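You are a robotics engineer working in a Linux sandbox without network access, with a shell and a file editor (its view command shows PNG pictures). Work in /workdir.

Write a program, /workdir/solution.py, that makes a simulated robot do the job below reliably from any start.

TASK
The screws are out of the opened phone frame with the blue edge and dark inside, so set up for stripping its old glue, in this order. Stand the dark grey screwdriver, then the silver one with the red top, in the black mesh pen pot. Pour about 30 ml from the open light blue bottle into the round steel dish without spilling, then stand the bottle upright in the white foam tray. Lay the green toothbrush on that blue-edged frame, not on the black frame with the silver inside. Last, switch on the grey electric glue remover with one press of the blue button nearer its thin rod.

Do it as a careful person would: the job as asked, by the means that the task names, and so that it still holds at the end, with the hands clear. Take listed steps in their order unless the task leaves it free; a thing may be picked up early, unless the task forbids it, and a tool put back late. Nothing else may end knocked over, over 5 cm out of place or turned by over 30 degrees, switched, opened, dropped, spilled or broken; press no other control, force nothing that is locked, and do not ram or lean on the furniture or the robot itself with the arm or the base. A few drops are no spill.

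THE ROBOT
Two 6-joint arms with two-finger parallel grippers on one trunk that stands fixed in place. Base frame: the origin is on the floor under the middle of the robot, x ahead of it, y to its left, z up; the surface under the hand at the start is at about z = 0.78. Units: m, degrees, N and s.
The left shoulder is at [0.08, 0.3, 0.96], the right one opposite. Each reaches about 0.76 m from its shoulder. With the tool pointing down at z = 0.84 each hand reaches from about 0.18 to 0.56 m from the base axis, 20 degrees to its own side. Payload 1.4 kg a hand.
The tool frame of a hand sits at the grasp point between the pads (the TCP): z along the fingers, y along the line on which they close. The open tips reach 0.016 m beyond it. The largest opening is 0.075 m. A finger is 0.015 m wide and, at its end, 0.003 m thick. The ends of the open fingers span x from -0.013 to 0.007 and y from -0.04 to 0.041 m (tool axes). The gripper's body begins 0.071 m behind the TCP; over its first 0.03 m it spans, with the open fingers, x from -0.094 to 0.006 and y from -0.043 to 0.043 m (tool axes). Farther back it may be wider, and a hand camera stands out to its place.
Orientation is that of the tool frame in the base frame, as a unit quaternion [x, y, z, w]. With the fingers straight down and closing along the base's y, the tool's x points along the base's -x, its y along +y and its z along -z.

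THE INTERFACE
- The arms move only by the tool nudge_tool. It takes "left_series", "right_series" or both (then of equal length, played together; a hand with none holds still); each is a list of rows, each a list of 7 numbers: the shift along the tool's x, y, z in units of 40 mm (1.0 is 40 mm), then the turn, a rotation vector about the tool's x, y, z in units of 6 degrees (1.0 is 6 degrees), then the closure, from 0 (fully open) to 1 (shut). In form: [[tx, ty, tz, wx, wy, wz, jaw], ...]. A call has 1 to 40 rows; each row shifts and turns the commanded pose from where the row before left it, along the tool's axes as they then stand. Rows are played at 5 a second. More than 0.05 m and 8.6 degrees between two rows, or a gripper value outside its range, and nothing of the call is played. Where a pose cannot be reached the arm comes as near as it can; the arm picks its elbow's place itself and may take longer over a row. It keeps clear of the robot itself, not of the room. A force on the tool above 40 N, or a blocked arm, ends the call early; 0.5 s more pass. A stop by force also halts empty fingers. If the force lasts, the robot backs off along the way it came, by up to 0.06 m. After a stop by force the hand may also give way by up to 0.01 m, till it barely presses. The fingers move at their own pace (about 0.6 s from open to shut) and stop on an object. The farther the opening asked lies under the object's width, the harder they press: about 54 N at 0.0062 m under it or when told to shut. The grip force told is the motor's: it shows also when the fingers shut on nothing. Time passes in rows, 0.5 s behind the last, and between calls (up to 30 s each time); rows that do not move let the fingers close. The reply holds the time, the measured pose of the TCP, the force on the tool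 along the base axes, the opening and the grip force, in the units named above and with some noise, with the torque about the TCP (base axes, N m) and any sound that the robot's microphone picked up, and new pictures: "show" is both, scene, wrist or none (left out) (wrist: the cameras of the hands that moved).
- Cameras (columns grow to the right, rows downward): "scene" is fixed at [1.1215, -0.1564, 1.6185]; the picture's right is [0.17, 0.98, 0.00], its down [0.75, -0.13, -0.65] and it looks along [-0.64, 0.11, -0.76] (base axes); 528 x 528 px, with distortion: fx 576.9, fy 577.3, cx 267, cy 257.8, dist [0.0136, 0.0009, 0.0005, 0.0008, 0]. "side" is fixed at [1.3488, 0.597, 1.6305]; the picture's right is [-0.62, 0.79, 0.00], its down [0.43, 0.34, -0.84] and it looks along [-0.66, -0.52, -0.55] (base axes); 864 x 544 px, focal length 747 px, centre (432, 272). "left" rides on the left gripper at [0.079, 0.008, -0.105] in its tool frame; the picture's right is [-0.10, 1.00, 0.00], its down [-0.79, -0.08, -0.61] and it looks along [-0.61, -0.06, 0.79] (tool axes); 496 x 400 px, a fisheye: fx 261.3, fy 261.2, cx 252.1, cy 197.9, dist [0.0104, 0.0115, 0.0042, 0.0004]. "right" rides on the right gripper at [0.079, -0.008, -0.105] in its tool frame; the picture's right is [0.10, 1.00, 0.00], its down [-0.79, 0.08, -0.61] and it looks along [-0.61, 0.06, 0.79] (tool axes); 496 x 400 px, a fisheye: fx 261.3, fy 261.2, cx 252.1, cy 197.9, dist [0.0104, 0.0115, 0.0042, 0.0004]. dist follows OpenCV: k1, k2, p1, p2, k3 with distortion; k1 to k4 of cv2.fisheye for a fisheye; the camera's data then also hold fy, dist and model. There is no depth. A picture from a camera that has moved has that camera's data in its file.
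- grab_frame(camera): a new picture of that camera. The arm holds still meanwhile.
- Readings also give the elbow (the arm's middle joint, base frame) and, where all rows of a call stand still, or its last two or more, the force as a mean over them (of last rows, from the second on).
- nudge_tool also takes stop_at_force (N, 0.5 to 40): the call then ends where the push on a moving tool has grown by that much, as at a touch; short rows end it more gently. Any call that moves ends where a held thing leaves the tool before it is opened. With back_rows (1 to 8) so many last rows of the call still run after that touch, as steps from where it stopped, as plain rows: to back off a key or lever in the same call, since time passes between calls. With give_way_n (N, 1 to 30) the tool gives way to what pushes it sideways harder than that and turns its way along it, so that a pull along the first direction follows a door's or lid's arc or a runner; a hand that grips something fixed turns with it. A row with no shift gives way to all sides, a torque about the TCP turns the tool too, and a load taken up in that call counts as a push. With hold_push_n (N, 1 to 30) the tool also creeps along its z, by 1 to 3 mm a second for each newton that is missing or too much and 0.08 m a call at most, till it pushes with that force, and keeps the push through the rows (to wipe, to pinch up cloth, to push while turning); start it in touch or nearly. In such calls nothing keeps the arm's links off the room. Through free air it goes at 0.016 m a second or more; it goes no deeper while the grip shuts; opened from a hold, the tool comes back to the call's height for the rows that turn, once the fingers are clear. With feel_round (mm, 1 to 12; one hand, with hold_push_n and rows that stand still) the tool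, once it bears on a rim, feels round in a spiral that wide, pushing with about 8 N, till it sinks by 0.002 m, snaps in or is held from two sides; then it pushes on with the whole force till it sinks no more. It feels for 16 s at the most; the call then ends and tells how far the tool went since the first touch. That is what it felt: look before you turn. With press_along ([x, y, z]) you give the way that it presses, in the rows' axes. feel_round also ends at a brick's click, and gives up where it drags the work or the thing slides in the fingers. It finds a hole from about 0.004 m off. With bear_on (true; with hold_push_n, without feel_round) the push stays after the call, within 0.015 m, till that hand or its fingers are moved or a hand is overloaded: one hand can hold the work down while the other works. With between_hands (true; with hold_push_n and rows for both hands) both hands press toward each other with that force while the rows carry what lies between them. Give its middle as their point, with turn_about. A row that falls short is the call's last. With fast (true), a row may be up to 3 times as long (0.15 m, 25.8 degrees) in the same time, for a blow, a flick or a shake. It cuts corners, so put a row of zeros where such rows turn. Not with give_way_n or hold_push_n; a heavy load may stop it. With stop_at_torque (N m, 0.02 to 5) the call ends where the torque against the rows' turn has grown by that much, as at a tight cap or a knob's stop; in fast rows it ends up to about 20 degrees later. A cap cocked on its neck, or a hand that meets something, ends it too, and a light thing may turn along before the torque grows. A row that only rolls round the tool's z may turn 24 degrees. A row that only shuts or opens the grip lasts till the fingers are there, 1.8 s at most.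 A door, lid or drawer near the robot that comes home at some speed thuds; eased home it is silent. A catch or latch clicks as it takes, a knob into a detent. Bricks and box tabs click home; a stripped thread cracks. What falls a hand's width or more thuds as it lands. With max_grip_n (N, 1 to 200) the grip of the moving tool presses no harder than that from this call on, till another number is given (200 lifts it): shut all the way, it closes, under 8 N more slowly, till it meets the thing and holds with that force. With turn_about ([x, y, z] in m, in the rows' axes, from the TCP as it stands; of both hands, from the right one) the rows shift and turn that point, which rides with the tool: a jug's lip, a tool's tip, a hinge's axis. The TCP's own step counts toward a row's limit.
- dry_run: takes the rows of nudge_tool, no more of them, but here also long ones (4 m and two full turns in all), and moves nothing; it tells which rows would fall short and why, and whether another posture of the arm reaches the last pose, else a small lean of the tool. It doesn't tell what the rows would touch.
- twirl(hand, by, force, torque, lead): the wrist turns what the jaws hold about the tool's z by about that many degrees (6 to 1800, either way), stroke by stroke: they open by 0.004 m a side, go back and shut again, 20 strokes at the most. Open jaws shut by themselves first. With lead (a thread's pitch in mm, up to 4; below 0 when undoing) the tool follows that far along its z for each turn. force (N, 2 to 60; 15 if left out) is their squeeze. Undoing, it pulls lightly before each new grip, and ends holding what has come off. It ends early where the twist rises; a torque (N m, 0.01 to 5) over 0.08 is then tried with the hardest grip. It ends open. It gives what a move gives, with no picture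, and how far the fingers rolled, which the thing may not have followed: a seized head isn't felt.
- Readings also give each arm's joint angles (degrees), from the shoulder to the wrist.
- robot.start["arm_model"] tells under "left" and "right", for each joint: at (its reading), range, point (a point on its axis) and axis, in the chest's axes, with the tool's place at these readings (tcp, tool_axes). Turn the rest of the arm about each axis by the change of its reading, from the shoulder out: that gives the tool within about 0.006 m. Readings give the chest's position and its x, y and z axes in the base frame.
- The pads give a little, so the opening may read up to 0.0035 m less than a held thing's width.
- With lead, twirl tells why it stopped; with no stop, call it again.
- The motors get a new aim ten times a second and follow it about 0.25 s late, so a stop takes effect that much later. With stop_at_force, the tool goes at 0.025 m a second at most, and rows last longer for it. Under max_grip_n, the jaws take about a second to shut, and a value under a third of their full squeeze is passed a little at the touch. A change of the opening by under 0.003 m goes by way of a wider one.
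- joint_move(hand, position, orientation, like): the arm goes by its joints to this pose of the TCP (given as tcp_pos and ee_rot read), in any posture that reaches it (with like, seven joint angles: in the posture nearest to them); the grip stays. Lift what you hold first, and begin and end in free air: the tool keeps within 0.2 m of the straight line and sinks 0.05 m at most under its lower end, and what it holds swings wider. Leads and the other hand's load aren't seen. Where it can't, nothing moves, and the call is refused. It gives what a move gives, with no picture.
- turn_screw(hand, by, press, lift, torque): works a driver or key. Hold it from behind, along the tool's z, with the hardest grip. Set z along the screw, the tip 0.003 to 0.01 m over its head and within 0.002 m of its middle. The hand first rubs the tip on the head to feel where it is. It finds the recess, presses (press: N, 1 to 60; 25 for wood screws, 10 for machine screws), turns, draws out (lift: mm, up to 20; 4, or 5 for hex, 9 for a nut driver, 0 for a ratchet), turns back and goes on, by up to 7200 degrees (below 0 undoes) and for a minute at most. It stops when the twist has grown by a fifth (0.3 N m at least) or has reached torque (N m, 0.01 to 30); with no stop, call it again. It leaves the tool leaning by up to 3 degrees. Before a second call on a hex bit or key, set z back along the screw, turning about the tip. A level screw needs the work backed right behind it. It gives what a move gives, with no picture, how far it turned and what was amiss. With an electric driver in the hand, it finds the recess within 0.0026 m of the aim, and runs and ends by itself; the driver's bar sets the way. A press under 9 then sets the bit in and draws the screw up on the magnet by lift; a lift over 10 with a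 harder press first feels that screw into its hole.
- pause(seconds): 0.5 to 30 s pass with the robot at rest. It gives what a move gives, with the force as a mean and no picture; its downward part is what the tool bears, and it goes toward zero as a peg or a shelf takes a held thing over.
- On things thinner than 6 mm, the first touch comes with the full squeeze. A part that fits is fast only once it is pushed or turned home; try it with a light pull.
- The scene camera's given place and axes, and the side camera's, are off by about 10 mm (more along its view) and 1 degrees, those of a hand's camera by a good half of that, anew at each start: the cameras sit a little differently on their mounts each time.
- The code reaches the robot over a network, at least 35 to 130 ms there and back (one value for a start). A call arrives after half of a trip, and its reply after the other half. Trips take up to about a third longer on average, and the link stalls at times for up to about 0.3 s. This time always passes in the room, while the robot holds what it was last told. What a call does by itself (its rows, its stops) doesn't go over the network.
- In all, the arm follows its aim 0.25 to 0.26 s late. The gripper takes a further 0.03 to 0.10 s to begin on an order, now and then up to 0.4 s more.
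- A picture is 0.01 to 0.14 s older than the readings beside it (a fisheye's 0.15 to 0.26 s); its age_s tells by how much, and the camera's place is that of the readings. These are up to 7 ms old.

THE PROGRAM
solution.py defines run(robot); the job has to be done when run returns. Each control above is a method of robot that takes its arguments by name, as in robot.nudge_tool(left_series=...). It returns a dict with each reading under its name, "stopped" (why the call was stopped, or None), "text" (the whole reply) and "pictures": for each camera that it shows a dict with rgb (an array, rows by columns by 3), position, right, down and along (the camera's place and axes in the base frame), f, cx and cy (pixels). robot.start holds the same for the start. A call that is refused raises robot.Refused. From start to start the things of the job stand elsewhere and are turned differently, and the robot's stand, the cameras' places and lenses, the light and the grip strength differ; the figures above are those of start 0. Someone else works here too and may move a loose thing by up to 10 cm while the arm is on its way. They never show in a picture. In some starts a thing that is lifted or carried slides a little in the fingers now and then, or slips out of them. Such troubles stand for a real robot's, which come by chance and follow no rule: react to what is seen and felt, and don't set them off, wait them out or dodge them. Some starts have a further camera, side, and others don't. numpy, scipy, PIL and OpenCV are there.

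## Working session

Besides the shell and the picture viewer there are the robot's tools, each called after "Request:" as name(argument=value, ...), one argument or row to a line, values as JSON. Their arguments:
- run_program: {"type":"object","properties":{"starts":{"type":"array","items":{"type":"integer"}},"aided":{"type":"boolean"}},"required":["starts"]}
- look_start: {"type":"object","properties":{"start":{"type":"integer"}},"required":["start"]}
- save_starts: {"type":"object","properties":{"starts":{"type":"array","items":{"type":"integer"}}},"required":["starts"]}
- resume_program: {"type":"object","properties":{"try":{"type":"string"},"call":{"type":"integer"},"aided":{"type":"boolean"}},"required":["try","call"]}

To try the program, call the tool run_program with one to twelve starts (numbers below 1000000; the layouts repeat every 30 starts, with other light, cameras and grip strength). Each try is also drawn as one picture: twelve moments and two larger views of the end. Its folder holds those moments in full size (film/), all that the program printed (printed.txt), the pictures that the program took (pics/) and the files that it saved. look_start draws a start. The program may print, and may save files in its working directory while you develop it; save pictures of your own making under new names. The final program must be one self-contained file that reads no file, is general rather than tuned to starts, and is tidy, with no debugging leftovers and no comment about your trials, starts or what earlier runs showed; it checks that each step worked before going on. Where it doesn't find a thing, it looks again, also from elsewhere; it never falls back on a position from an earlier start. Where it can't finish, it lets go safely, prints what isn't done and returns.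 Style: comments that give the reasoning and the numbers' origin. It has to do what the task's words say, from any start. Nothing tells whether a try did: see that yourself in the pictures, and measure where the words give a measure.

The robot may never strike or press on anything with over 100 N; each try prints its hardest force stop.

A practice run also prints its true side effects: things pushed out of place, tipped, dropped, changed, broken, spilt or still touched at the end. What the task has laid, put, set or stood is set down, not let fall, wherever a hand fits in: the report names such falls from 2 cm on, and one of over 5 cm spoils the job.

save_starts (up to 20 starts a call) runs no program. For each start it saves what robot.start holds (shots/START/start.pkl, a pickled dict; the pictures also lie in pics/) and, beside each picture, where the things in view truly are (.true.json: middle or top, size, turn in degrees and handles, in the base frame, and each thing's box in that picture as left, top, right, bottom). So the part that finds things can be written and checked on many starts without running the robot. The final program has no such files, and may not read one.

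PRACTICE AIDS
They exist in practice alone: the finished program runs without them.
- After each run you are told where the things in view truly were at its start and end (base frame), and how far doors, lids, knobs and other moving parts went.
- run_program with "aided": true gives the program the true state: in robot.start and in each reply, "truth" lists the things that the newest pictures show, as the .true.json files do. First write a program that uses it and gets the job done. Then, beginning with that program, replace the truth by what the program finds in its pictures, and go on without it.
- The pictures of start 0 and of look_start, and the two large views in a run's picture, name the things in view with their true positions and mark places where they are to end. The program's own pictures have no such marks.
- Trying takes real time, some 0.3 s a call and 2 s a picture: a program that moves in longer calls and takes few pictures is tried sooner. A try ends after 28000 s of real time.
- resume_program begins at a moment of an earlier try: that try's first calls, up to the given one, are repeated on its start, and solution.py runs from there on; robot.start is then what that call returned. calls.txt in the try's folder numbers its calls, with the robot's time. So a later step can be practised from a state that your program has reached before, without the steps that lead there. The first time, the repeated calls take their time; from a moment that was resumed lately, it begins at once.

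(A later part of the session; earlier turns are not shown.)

```bash
cd /workdir && ls && wc -l src/*.py && cat build.sh
```

```text
__pycache__
ana.py
ana2.py
boxfit.py
build.sh
crop.py
dishcrop.py
ed.py
geo.py
grip.py
gt.pkl
kin.py
mem.txt
mock.py
o0.txt
o1.txt
off.py
p.out
pics
probe.npz
rp.py
runs
sfm.py
sheet.py
shots
solution.py
src
src_old
start0
t_all.py
t_bcol.py
t_bot.py
t_bv.py
t_cal.py
t_chk.py
t_chk2.py
t_close.py
t_col.py
t_dbg.py
t_det.py
t_dish.py
t_disp.py
t_entry.py
t_false.py
t_gauge.py
t_gt.py
t_hand.py
t_held.py
t_hm.py
t_hm2.py
t_kin.py
t_lev.py
t_lev2.py
t_lev3.py
t_mem.py
t_ortho.py
t_ov.py
t_peek.py
t_plan.py
t_pot2.py
t_potcrop.py
t_pourlog.py
t_probe.py
t_probe2.py
t_prof.py
t_rect.py
t_seq.py
t_slide.py
t_sum.py
t_sur.py
t_tie.py
t_tip.py
t_tone.py
t_top.py
t_tr.py
t_tr2.py
t_tr3.py
t_tr4.py
t_turn.py
t_why.py
tab.py
tab2.py
view
   207 src/a_geometry.py
   355 src/b_survey.py
   352 src/c_motion.py
   270 src/d_sight.py
    87 src/e_gauge.py
   137 src/f_cell.py
   162 src/g_ways.py
   331 src/h_hands.py
   258 src/i_job.py
    26 src/z_cal.py
    81 src/z_dev.py
     1 src/z_full.py
    14 src/z_p15.py
     7 src/z_res.py
  2288 total
#!/bin/bash
cd /workdir
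if [ -n "$1" ]; then cat src/[a-y]_*.py src/z_dev.py src/$1.py > solution.py; else cat src/[a-y]_*.py | grep -v '#D$' > solution.py; fi
python3 -m py_compile solution.py
```

```bash
cd /workdir && cat src/i_job.py
```

```text
# ---------------------------------------------------------------------------
# The job
# ---------------------------------------------------------------------------

class Job(Handler):
    WANTED = 30.0   # ml
    # Near the horizontal, one more degree tips out a wedge of the bottle's inside: 34 mm wide
    # and from 20 to 124 mm behind the lip, which makes 4.6 ml. At other tilts it is less.
    FLOW = 4.6
    FIRST_TILT = 83.0   # degrees; a half-full bottle is about to run, and one three quarters full has given under 20 ml

    def __init__(self, robot):
        super().__init__(robot)
        self.released = {}   # model -> the pose in which it was let go at its place
        self.gauge, self.poured = None, 0.0   # ml in the dish
        self.clicked, self.first_display = False, None
        self.upset = False   # whether the last thing tried has gone wrong

    def settle_in(self, model, target, way_to, seen, may_turn=False):
        """Bring a thing to its place, unless it is there already, and see that it is."""
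        if model in self.released and seen():
            return
        arm = next((arm for arm in self.arms.values() if arm.thing is model), None)
        arm = arm or self.fetch(model, [way_to(self.locate(target)[0])], may_turn)
        self.released[model] = self.deliver(arm, way_to, target)
        if model.tube:
            self.remember(model, self.released[model])
        if not seen():
            raise Setback(f"the {model.name} is not to be seen at the {target.name}")

    # -- the screwdrivers

    def in_pot(self, model):
        """Whether a screwdriver's cap shows at the pot's rim, as it does when the tip is on the floor."""
        views = []
        for slant in (0.0, 0.4, 0.4):
            views.append(self.peek(self.places[POT][:3, 3] + 0.08 * UP, slant, avoid=views))
            _, pot = self.nearby(POT, self.places[POT], views[-1:])

            def frames(direction, lean, back):
                return standing(pot, model, direction, lean, 0 * lean, back, 0 * lean)
            score, numbers = optimise(lambda numbers: POTTED[model].score(frames(*numbers), views[-1:]),
                                      [(-np.pi, np.pi), (0.2, 0.72), (0.02, 0.037)], self.random)
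            note("in pot", model, score, numbers, pot, views[-1])  #D
            if score > 0.77:   # a cap that is merely out of sight scores up to 0.76
                self.potted[model] = pose(position=-pot[:3, 3]) @ frames(*numbers)
                self.remember(POT, self.places[POT])
                break
        return model in self.potted

    def stand_driver(self, model):
        self.settle_in(model, POT, lambda pot: into_pot(pot, model), lambda: self.in_pot(model), may_turn=True)

    # -- the bottle

    def measure(self, arm):
        """The millilitres in the dish, seen past the bottle from always the same place."""
        for _ in range(3):
            dish = self.places[DISH]
            lookout = self.gauge and pose(position=dish[:3, 3]) @ self.gauge.lookout
            if not (self.gauge and self.gauge.camera == arm.side and arm.slack(arm.chain.backward(lookout)) > 0.03
                    and arm.gap(arm.chain.backward(lookout)) > -0.02):
                # Refraction shifts the floor's picture the more, the lower the camera looks in.
                self.gauge, lookout = None, self.viewpoint([arm], dish[:3, 3] + 0.01 * UP, 0.92, 0.08, far=0.17)[1]
            arm.travel(lookout)
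            arm.settle(lookout, 0.002)
            view = arm.look()
            self.check_hold(arm, view)
            if self.still_there(DISH, [view]):
                self.gauge = self.gauge or Gauge(view, dish, self.poured)
                amount, match = self.gauge.read(view, dish)
                note("gauge", 0, amount, match, dish, view)  #D
                return amount
            self.locate(DISH)
        raise Setback("the inside of the dish cannot be seen")

    def tip(self, arm, frames, numbers, aim):
        """Tilt the bottle to `aim` degrees, wait for the flow to end, and tilt it back; returns the hand's last pose there."""
        def sweep(start, end, pace):
            tilts = np.linspace(start, end, 2 + int(abs(end - start) / 4))[1:]
            arm.drive(arm.chain.backward(frames(*numbers, tilts) @ inverse(arm.hold)), pace)

        # The soft joints are up to 2 degrees off their command, so the last bit is crept up on.
        command = aim - 3
        try:
            sweep(ENTRY_TILT, 70, GENTLE)
            sweep(70, command, CREEP)
            while tilt_of(arm.tool @ arm.hold) < aim - 0.25 and command < aim + 4:
                step = np.clip(0.8 * (aim - tilt_of(arm.tool @ arm.hold)), 0.3, 1.5)
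                sweep(command, command + step, CREEP)
                command += step
            arm.send([arm.aim] * 25)   # the flow dies away within 5 s
            note("tipped", aim, command, tilt_of(arm.tool @ arm.hold), apply(arm.tool @ arm.hold, BOTTLE_LIP[None] * UP)[0] - self.places[DISH][:3, 3], arm.look())  #D
            return arm.tool
        finally:
            sweep(tilt_of(arm.tool @ arm.hold), ENTRY_TILT, GENTLE)

    def pour(self):
        """Tilt the bottle a little farther each time, and measure what is in the dish in between."""
        ways = [over_dish(self.locate(DISH)[0]), into_tray(self.locate(TRAY)[0])]
        arm = self.fetch(BOTTLE, ways)
        numbers, steepest, amounts = None, None, []
        for turns in range(20):
            self.poured = self.measure(arm)
            amounts.append(self.poured)
            missing = self.WANTED - self.poured
            if missing < (2.5 if turns < 9 else 5):
                print(f"The dish holds about {self.poured:.0f} ml.")
                return
            frames, numbers = self.approach(arm, over_dish, DISH, numbers)
            # The steps count from the hand's last tilt, as a slide can only have made the bottle's less.
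            # So no step gives more than is missing; after one that gave nothing, 3 ml more are risked.
            # The first 8 ml hardly show, hence the limit.
            dry = turns and amounts[-1] < amounts[-2] + 1.5
            step = min((missing + 3 * dry) / self.FLOW, 3.5)
            aim = tilt_of(steepest @ arm.hold) + step if turns else self.FIRST_TILT
            # A bottle that holds enough has begun to run by 100 degrees, and is empty at 112.
            if aim > (112 if self.poured > 5 else 100):
                break
            steepest = self.tip(arm, frames, numbers, aim)
            if turns and self.poured > 5:   # a reckoning, which stands only if the dish has to be gauged from a new place
                self.poured += self.FLOW * step
        raise Setback(f"the bottle gives no more than {self.poured:.0f} ml")

    def rests(self, model, target, look, reach):
        """Whether a thing is seen with that look, no farther than `reach` from the target's middle."""
        views = []
        for slant in (*look.slants[::-1], 0.4):
            guess = self.released[model]
            views.append(self.peek(apply(guess, model.shape[:, :3]).mean(0), slant, avoid=views))
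            score, frame = self.nearby(look, look.lying(*guess[:2, 3], heading(guess)), views[-2:])
            _, place = self.nearby(target, self.places[target], views[-2:])
            offset = (inverse(place) @ frame)[:2, 3]
            note("rests", model, score, frame, _, place, offset, views[-1])  #D
            if score > self.FAIR and (abs(offset) < reach).all():
                return True
        return False

    def stand_bottle(self):
        # The tray's floor is 170 by 80 mm and the bottle 37 mm wide.
        self.settle_in(BOTTLE, TRAY, into_tray, lambda: self.rests(BOTTLE, TRAY, STOOD_BOTTLE, (0.065, 0.024)))

    # -- the toothbrush and the glue remover

    def lay_toothbrush(self):
        # The frame is 150 by 72 mm.
        self.settle_in(TOOTHBRUSH, FRAME, onto_frame, lambda: self.rests(TOOTHBRUSH, FRAME, LAID_BRUSH, (0.04, 0.025)))

    def shows_off(self):
        """Find the glue remover and tell whether the display between its buttons still reads as at first."""
        frame, views = self.locate(REMOVER)
        cells = plan_grid(np.arange(-0.033, -0.009, 0.00025), np.arange(-0.006, 0.006, 0.00025), 0.0265)
        display = views[0].sample(views[0].smooth[..., 1].copy(), apply(frame, cells))
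        if self.first_display is None:
            self.first_display = display[12:-12, 10:-10].copy()
        match = cv2.matchTemplate(display, self.first_display, cv2.TM_CCOEFF_NORMED).max()
        note("display", match)  #D
        return match > 0.76   # the same letters match by over 0.85, and the running speed by under 0.65

    def press(self, frame):
        """Press the power button with the shut fingertips until it clicks."""
        def tools(spin, pitch, roll):
            slanted = turn("z", spin) @ turn("y", pitch) @ turn("x", roll) @ DOWN
            # The lowest part of the fingertips (10 by 6 mm) is to meet the button's middle, 28 mm up.
            low = np.clip(-10 * slanted[..., 2, :2], -1, 1) * [0.005, 0.003]
            return pose(position=frame[:3, 3] + 0.028 * UP) @ slanted @ shift(-0.001 - low[..., 0], -low[..., 1], -TIP)

        options = []
        for arm in self.arms.values():
            self.park(arm)
        for arm in self.arms.values():
            def merit(numbers):
                run = shift(z=np.array([0.05, -0.003])) @ tools(*numbers)[:, None]
                return arm.merit([(run, 0.0, NOTHING, ())]) - 0.5 * np.hypot(*numbers[1:])
            value, numbers = self.best_of(merit, [(-np.pi, np.pi), (-0.5, 0.5), (-0.3, 0.3)])
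            note("plan", arm.side, value, numbers)  #D
            options.append((value, arm, tools(*numbers)))
        value, arm, tool = max(options, key=lambda option: option[0])
        if value < 0:
            raise Setback("no hand can reach the power button")
        arm.opening = 0.05
        arm.travel(shift(z=0.05) @ tool)
        self.check_neighbours(arm)
        view = arm.look()
        score, seen = REMOVER.refit(frame, [view])
        note("hover", REMOVER, score, seen, drift(seen, frame), view)  #D
        if score < 0.6 or drift(seen, frame) > 0.008:
            raise Setback("the glue remover is no longer where it was")
        tool = pose(position=(seen - frame)[:3, 3] / 2) @ tool
        arm.grip(0.0)
        arm.line(shift(z=0.02) @ tool, GENTLE)
        arm.settle(shift(z=0.012) @ tool, 0.002)
        arm.settle(shift(z=0.006) @ tool)
        # Down in small steps, never back, so that there is one press only. The soft joints
        # give about 1 mm for each newton, so even the last step presses with under 15 N.
        start = arm.aim
        for depth in np.arange(0.002, 0.025, 0.002):
            arm.send([shift(z=-depth) @ start])
            note("press", depth, (arm.tool - tool)[:3, 3], arm.reply[arm.side + "_ft_force"])  #D
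            if "click" in arm.reply.get("heard", ""):
                self.clicked = True
                break
        arm.line(shift(z=0.05) @ tool, GENTLE)

    def switch_on(self):
        """One press only: a second one would switch it off again."""
        off = self.shows_off()
        if off and not self.clicked:
            self.press(self.places[REMOVER])
            off = self.shows_off()
        if off:
            raise Setback("its display has not changed")

    # -- the whole

    def attempt(self, task, step):
        """Try a step up to five times. After a setback it begins again, from what is then seen."""
        for _ in range(5):
            try:
                if self.upset:
                    self.recover()
                self.upset = False
                step(self)
                return True
            except (Setback, self.robot.Refused) as trouble:
                print(f"Could not {task}: {trouble}.")
                note("SETBACK", trouble)  #D
                self.upset = True
        return False

    def work(self, steps):
        """Do the steps in their order. None needs the one before it, but all need the preparations."""
        done = []
        for task, step in steps:
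            check(self, str(STEPS.index((task, step))))  #D
            if self.attempt(task, step):
                done.append(task)
            elif not self.places:
                break
        self.attempt("take the hands away", Job.recover)
        for task, _ in steps:
            print("Done:" if task in done else "Not done:", task)


STEPS = [("get to know the bench", Job.get_bearings),
         ("find the things", Job.take_stock),
         ("stand the dark grey screwdriver in the pen pot", lambda job: job.stand_driver(GREY_DRIVER)),
         ("stand the silver screwdriver in the pen pot", lambda job: job.stand_driver(SILVER_DRIVER)),
         ("pour 30 ml into the steel dish", Job.pour),
         ("stand the bottle in the foam tray", Job.stand_bottle),
         ("lay the toothbrush on the blue-edged frame", Job.lay_toothbrush),
         ("switch on the glue remover", Job.switch_on)]


def run(robot):
    Job(robot).work(STEPS)
```

```bash
cd /workdir && cat src/h_hands.py
```

```text
# ---------------------------------------------------------------------------
# Finding, taking and putting down
# ---------------------------------------------------------------------------

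class Handler(Cell):
    SURE, FAIR = 0.8, 0.7                  # things score 0.85 and more in close pictures, look-alikes under 0.8
    EXTENT = (0.05, -0.9), (0.9, 0.7)      # the part of the bench that the arms can reach
    ROOMY = 0.33                           # a plan with this merit leaves the fingers some 6 mm

    def __init__(self, robot):
        super().__init__(robot)
        self.places = {}   # model -> its pose, as last seen
        self.potted = {}   # screwdriver -> its pose from the pot's foot
        self.random = np.random.default_rng(0)

    # -- finding

    def remember(self, model, frame):
        self.places[model] = frame
        if model.tube:
            self.room.note_tube(model.name, frame[:2, 3], *model.tube)
        else:   # it is seen to lie in the open, so the low tents beside it are those over its flat neighbours
            self.room.flatten(apply(frame, model.shape[:, :3]).mean(0), 0.12, 0.075)
        for driver, inside in self.potted.items():
            self.room.shapes[driver.name] = carried(pose(position=self.places[POT][:3, 3]) @ inside, driver.shape)

    def take_stock(self):
        views = self.survey.views
        tops = {level: TopView(views, level, *self.EXTENT) for level in {model.level for model in THINGS}}
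        for model in THINGS:
            for _, frame in model.find(views, tops[model.level])[:1]:
                self.remember(model, frame)

    def guesses(self, model):
        """Where to look for a thing: where it was last, then what new and ever wider looks suggest."""
        if model in self.places:
            yield self.places[model]
        for wider in (0, 3):
            views = []
            for arm in self.arms.values():
                if wider and not arm.thing:
                    views += self.look_round(arm, wider)
                self.park(arm)
            views += self.watch()
            for score, frame in model.find(views, TopView(views, model.level, *self.EXTENT))[:2]:
                note("guess", model, score, frame)  #D
                if score > 0.45:
                    yield frame

    def nearby(self, model, guess, views):
        """The best score and pose at the guess, or else within 0.2 m of it."""
        best = model.refit(guess, views, 0.003)
        if best[0] < self.SURE:
            top = TopView(views, model.level, guess[:2, 3] - 0.2, guess[:2, 3] + 0.2)
            best = max([best, *model.find(views, top)], key=lambda fit: fit[0])
        return best

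    def inspect(self, model, guess):
        """A thing's score and pose in two new close pictures of the guess, and those pictures."""
        middle, views = apply(guess, model.shape[:, :3]).mean(0), []
        if model.tube:
            self.room.tubes["guess"] = guess[:2, 3], *model.tube
        for slant in model.slants:
            views.append(self.peek(middle, slant, far=0.25 if model in (POT, BOTTLE) else 0.19, avoid=views))
        self.room.tubes.pop("guess", None)
        score, frame = self.nearby(model, guess, views)
        note("locate", model, score, frame, views)  #D
        # A find off to the side does not count: half of it may be out of sight.
        return score * (apart(frame, guess) < 0.02), frame, views

    def locate(self, model):
        """Where a thing is now, and the close pictures that show it."""
        def inspections():
            for guess in self.guesses(model):
                for _ in range(3):
                    score, frame, views = self.inspect(model, guess)
                    yield score, frame, views
                    # It may have been moved, perhaps between the two pictures.
                    score, guess = self.nearby(model, guess, views[-1:] + self.watch())
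                    note("moved?", model, score, guess)  #D
                    if score < 0.6:
                        break
                    self.remember(model, guess)

        best = 0, None
        for score, frame, views in inspections():
            if score > self.SURE:
                break
            best = max(best, (score, frame), key=lambda fit: fit[0])
        else:   # in poor light a fair likeness has to do, if there is no better one on the whole bench
            score, frame, views = self.inspect(model, best[1]) if best[0] > self.FAIR else (0, None, None)
        if score < self.FAIR:
            raise Setback(f"the {model.name} is not to be found")
        self.remember(model, frame)
        return frame, views

    def still_there(self, model, views):
        score, frame = model.refit(self.places[model], views, 0.003)
        note("there?", model, score, drift(frame, self.places[model]), views)  #D
        return score > 0.57 and drift(frame, self.places[model]) < 0.009

    def check_neighbours(self, arm, *others):
        """Before a hand goes down: make sure that no tall thing, but for the `others`, has been moved into its way."""
        here = arm.tool
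        for model in {POT, BOTTLE}.intersection(self.places).difference(others):
            before = self.places[model]
            if apart(here @ shift(z=-0.08), before) < 0.32:
                score, frame = self.nearby(model, before, self.watch())
                note("near", model, apart(here @ shift(z=-0.08), before), score, apart(frame, before))  #D
                if score > 0.62 and apart(frame, before) > 0.02:
                    if apart(self.locate(model)[0], before) > 0.01:
                        raise Setback(f"the {model.name} has been moved")
                    self.park(arm.other)
                    arm.travel(here)

    def free_places(self, model):
        """Resting poses on the bare bench, with 25 mm of room all round."""
        top = TopView(self.watch(), 0.0, *self.EXTENT)
        parts, _ = ndimage.label(top.shows(BARE) == 0)
        bare = (parts == 0) | (np.bincount(parts.ravel())[parts] < 12)   # specks of dirt do not count
        room = ndimage.distance_transform_edt(bare, sampling=top.CELL).astype(np.float32)
        cells = top.grid[::12, ::12][room[::12, ::12] > 0.025]
        cell, yaw = combinations(np.arange(len(cells)), np.arange(16) * np.pi / 8)
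        places = model.lying(*cells[cell, :2].T, yaw)
        if len(places):
            places = places[(top.sample(room, apply(places, model.shape[:, :3])) - model.shape[:, 3]).min(1) > 0.02]
        return self.random.permutation(places)

    # -- planning

    def best_of(self, merit, bounds):
        """The random search can get stuck, so it starts anew while the plan is tight."""
        results = [optimise(merit, bounds, self.random)]
        while len(results) < 4 and -5 < max(value for value, _ in results) < 0.55:
            results.append(optimise(merit, bounds, self.random))
        return max(results, key=lambda result: result[0])

    def plan_grasp(self, model, grasp, frames, ways, opening):
        """How to take a thing so that these ways go best too: the merit, the arm and its pose.

        The thing may lie at any one of `frames`; the one that is best is returned last.
        """
        options, count = [], 1 + len(grasp.bounds)
        bounds = [(0, len(frames) - 0.01), *grasp.bounds] + [bound for _, more in ways for bound in more]
        for arm in self.arms.values():
            def merit(numbers):
                frame = frames[numbers[0].astype(int)]
                tool = grasp.tools(frame, *numbers[1:count])
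                return fetching_merit(arm, model, frame, tool, opening, ways, numbers[count:])
            value, numbers = self.best_of(merit, bounds)
            note("plan", model, arm.side, value, numbers)  #D
            frame = frames[int(numbers[0])]
            options.append((value, arm, grasp.tools(frame, *numbers[1:count]), frame))
        return max(options, key=lambda option: option[0])

    def plan_way(self, arm, way, usual):
        """Good numbers for a way, with the thing as it lies in the hand; the `usual` ones while they do."""
        def merit(numbers):
            return carrying_merit(arm, arm.thing, arm.hold, [way], numbers)

        if usual is not None and merit(usual[:, None])[0] > self.ROOMY:
            return usual
        value, numbers = self.best_of(merit, way[1])
        note("way", arm.thing, arm.side, value, numbers)  #D
        if value < 0.05:
            raise Setback(f"the {arm.thing.name} cannot get there as it is held")
        return numbers

    def turning_plan(self, model, frame, ways, opening):
        """How to lay a screwdriver on a free place from which it gets into the pot more easily."""
        places = self.free_places(model)
        if not len(places):
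            return 0, None, None, None
        grasps = [(arm, TURNING_GRASPS[model].tools(frame, tilt, flip))
                  for arm in self.arms.values() for tilt in (-0.3, 0, 0.3, 0.55) for flip in (0, 1)]
        merits = np.array([fetching_merit(arm, model, frame, np.tile(tool, (len(places), 1, 1)), opening,
                                          [onto_bench(places)], [np.arange(len(places))]) for arm, tool in grasps])
        easy = merits.max(0) >= min(0.7, merits.max() - 0.1)
        second, _, _, place = self.plan_grasp(model, GRASPS[model], places[easy], ways, GRASPS[model].width + 0.018)
        merits = merits[:, drift(places, place).argmin()]
        return min(merits.max(), second), *grasps[merits.argmax()], place

    # -- taking

    def fetch(self, model, ways, may_turn=False):
        """Find a thing and take it in a way that suits what is to follow; returns the arm."""
        frame, views = self.locate(model)
        for arm in self.arms.values():
            self.park(arm)
        grasp = GRASPS[model]
        merit, arm, tool, _ = self.plan_grasp(model, grasp, frame[None], ways, grasp.fingers(frame, views)[0])
        if may_turn and merit < self.ROOMY:
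            turning = TURNING_GRASPS[model]
            better, turner, first, place = self.turning_plan(model, frame, ways, turning.fingers(frame, views)[0])
            if better > merit + 0.1:
                self.take(turner, first, model, turning, views)
                self.remember(model, self.deliver(turner, lambda _: onto_bench(place[None])))
                return self.fetch(model, ways)
        if merit < 0.1:
            raise Setback(f"no hand can take the {model.name} to its place")
        self.take(arm, tool, model, grasp, views)
        return arm

    def take(self, arm, tool, model, grasp, views):
        """Grasp a thing that has just been located in these views, and lift it."""
        frame = self.places[model]
        opening, aside = grasp.fingers(frame, views)
        hold = inverse(tool) @ frame
        self.park(arm.other)
        arm.opening = max(opening, 0.05)
        arm.travel(tool @ shift(z=-0.06))
        self.check_neighbours(arm, model)
        view = arm.look()
        score, seen = model.refit(frame, [view], 0.004)
        note("hover", model, score, seen, drift(seen, frame), view)  #D
        if score < 0.6 or drift(seen, frame) > 0.015:
            raise Setback(f"the {model.name} is no longer where it was")
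        # This picture is taken in nearly the posture of the grasp, so it has the last word sideways.
        # Along its line of sight it is good to 3 mm only.
        error = (seen @ inverse(hold) - tool)[:3, 3]
        across = tool[:3, 1] * (error @ tool[:3, 1])
        along = (error - across) * (1 - 0.003 / max(np.linalg.norm(error - across), 0.003))
        frame = pose(position=across + along) @ frame
        tool = pose(position=across + along + aside * frame[:3, 1]) @ tool
        arm.opening = opening
        arm.line(tool @ shift(z=-0.025))
        arm.settle(tool @ shift(z=-0.02), 0.002)
        miss = arm.settle(tool)
        note("down", model, miss, arm.tool)  #D
        if miss > 0.005:
            raise Setback(f"something is in the way of the fingers at the {model.name}")
        arm.grip(0.0)
        note("shut", model, arm.width, arm.look())  #D
        if not grasp.width - 0.0055 < arm.width < grasp.width + 0.004:   # the pads give by up to 3.5 mm
            raise Setback(f"the fingers did not close on the {model.name}")
        # The pads centre the thing and square it, so only its place between them is in question.
        actual = inverse(arm.tool) @ frame
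        swing = turn("y", rotvec(actual @ inverse(hold))[1])
        arm.carry(model, pose((swing @ hold)[:3, :3], actual[:3, 3] * [1, 0, 1]))
        self.room.tubes.pop(model.name, None)
        arm.line(shift(z=0.075 if model is BOTTLE else 0.04) @ arm.tool, GENTLE)
        self.check_hold(arm, arm.look())

    def check_hold(self, arm, view):
        """Make sure that the thing is still in the hand; returns whether it lies there as before."""
        model = arm.thing
        note("hold", model, arm.width, view, arm.hold)  #D
        if arm.width < 0.003:
            raise Setback(f"the {model.name} has slipped out of the fingers")
        # The places of the slim things leave room for a slide, but the bottle's tilt has to be exact.
        if model is BOTTLE:
            seen, slide = bottle_slide(view, arm.hold)
            note("slide", seen, slide, np.degrees(rotvec(slide)[1]))  #D
            if seen > 0.5 and not alike(slide, np.eye(4), 0.004, 0.07):   # three times the fit's scatter
                arm.carry(model, slide @ arm.hold)
                return False
        return True

    # -- putting down

    def approach(self, arm, way_to, target, numbers=None):
        """Bring the held thing to where its way to the target begins; returns that way and its numbers.

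        On the way there the target may be moved or the thing may slide, so both are looked at again.
        """
        confirmed = target is None
        for _ in range(5):
            way = way_to(self.places.get(target))
            self.park(arm.other)
            numbers = self.plan_way(arm, way, numbers)
            entry = way[0](*numbers)[0] @ inverse(arm.hold)
            arm.travel(entry)
            self.check_neighbours(arm, arm.thing, target)
            arm.settle(entry, 0.003)
            view = arm.look()
            if not self.check_hold(arm, view):
                continue
            if confirmed or self.still_there(target, [view, *self.watch()]):
                return way[0], numbers
            before = self.places[target]
            confirmed = drift(self.locate(target)[0], before) < 0.005   # then the arm only hid it
        raise Setback(f"the {arm.thing.name} cannot be lined up with its place")

    def deliver(self, arm, way_to, target=None):
        """Put the held thing down and withdraw; returns the pose in which it was let go."""
        model = arm.thing
        frames, numbers = self.approach(arm, way_to, target)
        run = frames(*numbers) @ inverse(arm.hold)
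        arm.line(blend(run[-1], run[0], 0.008 / apart(run[-1], run[0])), GENTLE)
        miss = arm.settle(run[-1], 0.0015)
        view = arm.look()  #D
        note("put", model, miss, arm.width, view)  #D
        if target: self.still_there(target, [view, *self.watch()])  #D
        # Some way may be missing because it has slid and touched down early. The bare bench holds no other surprise.
        if miss > 0.018 and target:
            raise Setback(f"the {model.name} met something on its way down")
        if miss > 0.004:
            arm.line(arm.tool, GENTLE)   # takes the push off, so that the opening hand does not drop
        arm.grip(release_width(model))
        arm.carry(None)
        for tool in withdrawal(model, run):
            arm.line(tool, GENTLE)
        return frames(*numbers)[-1]

    def recover(self):
        """After a setback: put down whatever is held, on a free place, and take both hands away."""
        for arm in self.arms.values():
            model = arm.thing
            if model and arm.width < 0.003:
                # It has slipped out, and is somewhere below the hand. It gets a wide berth till it is found.
                frame = arm.tool @ arm.hold
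                self.places[model] = model.lying(*frame[:2, 3], heading(frame))
                if model.tube:
                    self.room.tubes[model.name] = frame[:2, 3], model.tube[0] + 0.03, model.tube[1], 1.0
                arm.carry(None)
            elif not model and arm.width < FULL_OPEN - 0.01:
                arm.grip(arm.width + 0.01)
            if arm.tool[2, 3] < BENCH + 0.13:
                try:
                    arm.line(shift(z=0.04 if arm.thing else 0.01) @ arm.tool @ shift(z=0 if arm.thing else -0.04), GENTLE)
                except Setback:
                    pass   # the way to the rest pose is planned from wherever the hand is
            self.park(arm)
        for arm in self.arms.values():
            model = arm.thing
            if model:
                way = onto_bench(np.array([self.places[model], *self.free_places(model)]))
                self.remember(model, self.deliver(arm, lambda _: way))
                self.park(arm)
```

```bash
cd /workdir && cat src/e_gauge.py src/g_ways.py
```

```text
def bottle_slide(view, hold):
    """How well (0 to 1) the held bottle's outline is seen by the hand's camera, and how it has slid.

    The slide is given in the tool frame; it is a shift along the pads and a turn between them.
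    """
    eye = apply(inverse(view.tool @ hold), view.eye[None])[0]
    toward = unit(eye * [1, 1, 0])
    across, edges = np.cross(UP, toward), []   # points on the outline, each with the way out
    # The body up to the fingers, then the shoulder and the neck, which show between them.
    for z in np.r_[0.004:inverse(hold)[2, 3] - 0.016:0.002, 0.095:0.104:0.002, 0.108:0.119:0.002]:
        radius, slope = np.interp(z, [0.09, 0.102, 0.105, 0.106], [0.0182, 0.012, 0.0112, 0.0086]), 0.52 * (0.09 < z < 0.105)
        ahead = (radius - slope * (eye[2] - z)) / (eye @ toward)   # where the line of sight grazes it
        for sign in (-1, 1):
            out = sign * np.sqrt(1 - ahead ** 2) * across + ahead * toward
            edges.append((z * UP + radius * out, unit(out + slope * UP)))
    for z, radius, out, count in ((0.0, 0.0168, -UP, 20), (0.12, 0.0086, UP, 10)):   # the foot and the lip
        half = np.sign((z * UP - eye) @ out) * toward   # the half of the circle that sticks out
        edges += [(z * UP + radius * (np.sin(a) * across + np.cos(a) * half), out) for a in np.linspace(-1, 1, count)]
    points, outs = np.array(edges).swapaxes(0, 1)
    pairs = np.vstack([points - 0.0006 * outs, points + 0.0006 * outs])
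    reach = np.array([0.014, 0.014, 0.4, 0.003, 0.05])

    def cost(numbers):
        x, z, angle, y, askew = numbers   # the last two allow for the fingers' play
        bottles = view.tool @ shift(x, y, z) @ turn("y", angle) @ turn(hold[:3, :3] @ toward, askew) @ hold
        step = np.linalg.norm(np.subtract(*np.split(view.sample(view.smooth, apply(bottles, pairs)), 2, 1)), axis=-1)
        # A step of 40 in colour is a fair edge, and a stronger one counts little more.
        return 0.02 * np.square(numbers.T / reach).sum(1) - (step / (step + 40)).mean(1)

    best = differential_evolution(cost, np.c_[-reach, reach], strategy="rand1bin", mutation=0.5, recombination=0.9,
                                  popsize=60, tol=0.002, seed=0, polish=False, updating="deferred", vectorized=True)
    return -best.fun, shift(x=best.x[0], z=best.x[1]) @ turn("y", best.x[2])


class Gauge:
    """Measures the clear liquid in the dish by how far refraction lifts the shiny edge of its floor."""

    # The inside as radius and height over the floor, measured in close pictures:
    # a flat floor, a fillet, and a sloping wall up to the rim.
    INSIDE = np.array([[0.0, 0.0], [0.0328, 0.0], [0.0355, 0.0009], [0.0376, 0.0033], [0.0445, 0.0233]])
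    RIM, INDEX = 0.045, 1.38   # the rim's outer radius; the refractive index of isopropyl alcohol

    def __init__(self, view, dish, known):
        """Take a picture with a `known` amount as the reference. Later ones must be from the same place."""
        self.camera, self.lookout = view.camera, pose(position=-dish[:3, 3]) @ view.tool
        self.depths = np.linspace(0, 0.015, 151)
        areas = np.pi * np.interp(self.depths[1:], *self.INSIDE[1:, ::-1].T) ** 2
        self.volumes = 1e6 * self.depths[1] * np.r_[0, np.cumsum(areas)]
        self.reference = self.edges(view, self.rim(view, dish), np.interp(known, self.volumes, self.depths))

    def rim(self, view, dish):
        """The middle of the rim as this very picture shows it, to a fraction of a pixel."""
        centre, outward = dish[:3, 3] + DISH.tube[1] * UP, ring(1.0, 0.0, count=120)[:, :3]
        for reach in (0.008, 0.003, 0.002):
            steps = np.linspace(-reach, reach, 41)
            colours = view.sample(view.smooth, centre + outward[:, None] * (self.RIM + steps)[:, None])
            # Going outward, grey steel turns to orange: the bench, or its mirror image in the outer wall.
            rise = ndimage.gaussian_filter1d(colours[..., 0] - colours[..., 2], 0.008 / reach, order=1)
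            rays = centre + self.RIM * outward - view.eye
            slopes = outward - UP * ((outward * rays).sum(1) / rays[:, 2])[:, None]
            found, move = steps[rise.argmax(1)], np.zeros(3)
            for tolerance in (reach, 0.001, 0.0004, 0.0004):
                weight = rise.max(1).clip(0) / (1 + ((found - slopes @ move) / tolerance) ** 2)
                move = np.linalg.lstsq(slopes * weight[:, None], found * weight, rcond=None)[0]
            centre = centre + move
        return centre

    def edges(self, view, rim, depth):
        """How the brightness changes across the far fillet, looked up where this depth would show it."""
        radii = np.linspace(0.029, 0.0392, 52)
        heights = np.interp(radii, *self.INSIDE.T)
        angles = np.arctan2(*(rim - view.eye)[1::-1]) + np.linspace(-1.1, 1.1, 100)[:, None]
        points = rim + np.stack(np.broadcast_arrays(radii * np.cos(angles), radii * np.sin(angles),
                                                    heights - self.INSIDE[-1, 1]), -1)
        rays = unit(points - view.eye)
        bent = np.sqrt(self.INDEX ** 2 - 1 + rays[..., 2] ** 2)   # Snell's law
        lift = np.maximum(depth - heights, 0) * (1 / abs(rays[..., 2]) - 1 / bent)
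        shade = view.sample(view.tones, points + lift[..., None] * rays * [1, 1, 0])[..., 0]
        return unit(ndimage.gaussian_filter1d(shade.mean(0), 1.5, order=1))

    def read(self, view, dish):
        """The millilitres in the dish, and how well (0 to 1) its floor then matches the reference."""
        rim = self.rim(view, dish)
        matches = [self.edges(view, rim, depth) @ self.reference for depth in self.depths]
        return self.volumes[np.argmax(matches)], max(matches)


# ---------------------------------------------------------------------------
# Ways to grasp and to put down. Each is a function of a few free numbers, with their bounds.
# ---------------------------------------------------------------------------

BOTTLE_LIP = np.array([0.009, 0, 0.12])
ENTRY_TILT = 50   # degrees; pouring begins and ends here, well before anything flows


def optimise(merit, bounds, random):
    """The numbers with the highest merit: one wide random search, then variations on the best."""
    low, high = np.array(bounds, float).T
    trials = random.uniform(low, high, (1000 * len(low), len(low)))
    for spread in np.geomspace(0.1, 0.012, 4 + len(low)):
        values = merit(trials.T)
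        best = trials[np.argsort(-values)[:10]]
        if values.max() < -5:   # nothing is even within reach
            break
        trials = np.repeat(best, 20, 0) + spread * (high - low) * random.normal(size=(200, len(low)))
        leap = random.random(trials.shape) < 0.5 / len(low)
        trials = np.where(leap, random.uniform(low, high, trials.shape), np.clip(trials, low, high))
        trials[::20] = best
    return values.max(), best[0]


class Pinch:
    """Across a slim thing, with the hand tilted along it and the fingertips 1 mm over the bench."""

    def __init__(self, along, width, most_tilt):
        self.along, self.width, self.bounds = along, width, [(-min(most_tilt, 0.6), most_tilt), (0, 1)]

    def tools(self, frame, tilt, flip):
        middle = (frame @ shift(x=self.along))[..., :3, 3]
        # Where the thing's axis crosses a finger's two edges, from the corner at the straight one.
        # The tip is 10 mm wide and the other edge slants by 0.59.
        up = middle[..., 2] - BENCH - 0.001 + 0.01 * np.minimum(np.sin(tilt), 0)
        ends = up * np.tan(tilt), (up - 0.01 * np.sin(tilt)) * np.tan(tilt - 0.59) - 0.01 * np.cos(tilt)
        return (pose(position=middle) @ turn("z", heading(frame) + np.pi * np.round(flip))
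                @ shift(x=np.mean(ends, 0), z=-up) @ turn("y", -tilt) @ DOWN @ shift(x=-FINGER_EDGE, z=-TIP))

    def fingers(self, frame, views):
        """The opening and the sideways shift that fit between the thing and its neighbours."""
        half, edges = self.width / 2, []
        steps = half + np.arange(0.004, 0.024, 0.001)
        for sign in (-1, 1):
            points = apply(frame, plan_grid(self.along + np.array([-0.006, 0, 0.006]), sign * steps, 0))
            bare = np.max([view.sample(view.shows(GROUND), points).mean(0) for view in views], 0) > 0.5
            free = steps[np.argmin(np.r_[bare[:-1], False])]
            # The fingertip is 4 mm thick; it goes midway, but 3 to 9 mm from the thing.
            edges.append(sign * np.clip((half + free - 0.004) / 2, half + 0.003, half + 0.009))
        return edges[1] - edges[0], np.mean(edges)


class Clasp:
    """Round the bottle's body, slanting down from any side.

    The grip is above its centre of mass, so that a slide can only make it tilt less.
    """

    width, bounds = 0.0365, [(-np.pi, np.pi), (0.8, 1.2), (0.06, 0.078)]

    def tools(self, frame, side, tilt, height):
        return (pose(position=frame[..., :3, 3]) @ turn("z", side) @ shift(z=height) @ turn("y", -tilt)
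                @ DOWN @ shift(x=0.002, z=0.003))

    def fingers(self, frame, views):
        return FULL_OPEN, 0.0


# The screwdrivers are held at or just below their caps, so that their tips reach the pot's floor
# while the fingers are at its rim. To be turned round on the bench they are held in the middle.
GRASPS = {GREY_DRIVER: Pinch(-0.059, 0.0175, 0.75), SILVER_DRIVER: Pinch(0.026, 0.0094, 0.45),
          TOOTHBRUSH: Pinch(0.0, 0.015, 0.75), BOTTLE: Clasp()}
TURNING_GRASPS = {GREY_DRIVER: Pinch(0.005, 0.013, 0.6), SILVER_DRIVER: Pinch(0.05, 0.0094, 0.6)}


def standing(pot, model, direction, lean, spin, back, aside):
    """A screwdriver with its tip just over the pot's floor (4 mm thick), leaning toward `direction`."""
    return (pose(position=pot[:3, 3]) @ turn("z", direction) @ shift(-back, aside, 0.006) @ turn("y", lean)
            @ turn("z", spin) @ turn("y", np.pi / 2) @ shift(x=-model.shape[-1, 0]))


def into_pot(pot, model):
    """Leaning a little, so that the hand stays outside the rim. The tip goes in midway, where it has most room."""
    def frames(*numbers):
        direction, lean, spin, back, aside = (np.asarray(number)[..., None] for number in numbers)
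        rise = np.array([1, 0.25, 0])
        return shift(z=0.115 * rise) @ standing(pot, model, direction, lean, spin, back * (1 - rise), aside)
    aside = 0.0 if model is GREY_DRIVER else 0.022   # the second one goes beside the first
    return frames, [(-np.pi, np.pi), (0.2, 0.4), (-np.pi, np.pi), (0.005, 0.028), (-aside, aside)]


def onto_frame(frame):
    """Middle on middle and lengthwise, either way round; the frame's top is 11 mm over the bench."""
    def frames(flip, askew):
        laid = frame @ turn("z", np.pi * np.round(flip) + askew) @ shift(z=0.011 + 0.007)
        return laid[..., None, :, :] @ shift(z=np.array([0.04, 0]))
    return frames, [(0, 1), (-0.08, 0.08)]


def into_tray(tray):
    """Upright near the tray's middle; its floor is 4 mm over the bench."""
    def frames(along, spin):
        return (tray @ shift(x=along, z=0.003) @ turn("z", spin))[..., None, :, :] @ shift(z=np.array([0.05, 0]))
    return frames, [(-0.025, 0.025), (-np.pi, np.pi)]


def onto_bench(places):
    """Down onto one of these resting poses."""
    def frames(number):
        return shift(z=np.array([0.05, 0])) @ places[np.asarray(number).astype(int)][..., None, :, :]
    return frames, [(0, len(places) - 0.01)]


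def over_dish(dish):
    """Tilting about the lip, which stays 10 mm short of the dish's middle and as low as it can."""
    def frames(direction, spin, more_spin, height, tilts=(ENTRY_TILT, 65, 80, 96)):
        direction, spin, more_spin, height = (np.asarray(v)[..., None] for v in (direction, spin, more_spin, height))
        tilts = np.radians(tilts)
        # The foot stays 55 mm over the bench: the dish is 25 mm high and the arm may sag by 16 mm.
        lip = np.maximum(height, 0.055 + BOTTLE_LIP[2] * np.cos(tilts) + BOTTLE_LIP[0] * np.sin(tilts))
        return (pose(position=dish[:3, 3]) @ turn("z", direction) @ shift(x=-0.01, z=lip) @ turn("y", tilts)
                @ pose(position=-BOTTLE_LIP) @ turn("z", spin + more_spin * (tilts - 1.3)))
    return frames, [(-np.pi, np.pi), (-np.pi, np.pi), (-0.6, 0.6), (0.066, 0.09)]


def stream_gap(tools, bottles):
    """How far the falling liquid stays beyond the fingers' tips or their slanted edges."""
    stream = apply(bottles, BOTTLE_LIP[None] * UP) - np.array([0.015, 0.035, 0.06])[:, None] * UP
    x, _, z = np.moveaxis(apply(inverse(tools), stream), -1, 0)
    return np.maximum(0.64 * z - 0.77 * x - 0.012, z - TIP).min((-1, -2))


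def release_width(model):
    """How far the fingers open to let go: no wider than needed, as the pot's rim is close."""
    return 0.06 if model is BOTTLE else GRASPS[model].width + 0.012


def withdrawal(model, run):
    """The poses by which the open hand leaves, after it has put a thing down along `run`."""
    return run[..., (-1, 0), :, :] @ shift(z=-0.05 if model is BOTTLE else -0.015)


def carrying_merit(arm, model, hold, ways, numbers, before=()):
    """The merit of taking a thing along these ways; `hold` is its pose in the hand."""
    legs, load, terms = list(before), carried(hold, model.shape), []
    for frames, bounds in ways:
        things, numbers = frames(*numbers[:len(bounds)]), numbers[len(bounds):]
        run = things @ inverse(hold)[..., None, :, :]
        legs.append((run, release_width(model), load, (model.name,)))
        if model.spills and things[0, -1, 2, 2] < 0.5:
            terms.append(stream_gap(run[:, 2:], things[:, 2:]) / 0.016)
        else:
            legs.append((withdrawal(model, run), release_width(model), NOTHING, (model.name,)))
    return soft_least(np.array([arm.merit(legs), *terms]))


def fetching_merit(arm, model, frame, tool, opening, ways, numbers):
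    """The merit of grasping a thing at `frame` with the hand at `tool`, and then taking it along these ways."""
    taking = tool[:, None] @ shift(z=np.array([-0.06, 0])), opening, NOTHING, (model.name,)
    return carrying_merit(arm, model, inverse(tool) @ frame, ways, numbers, [taking])
```

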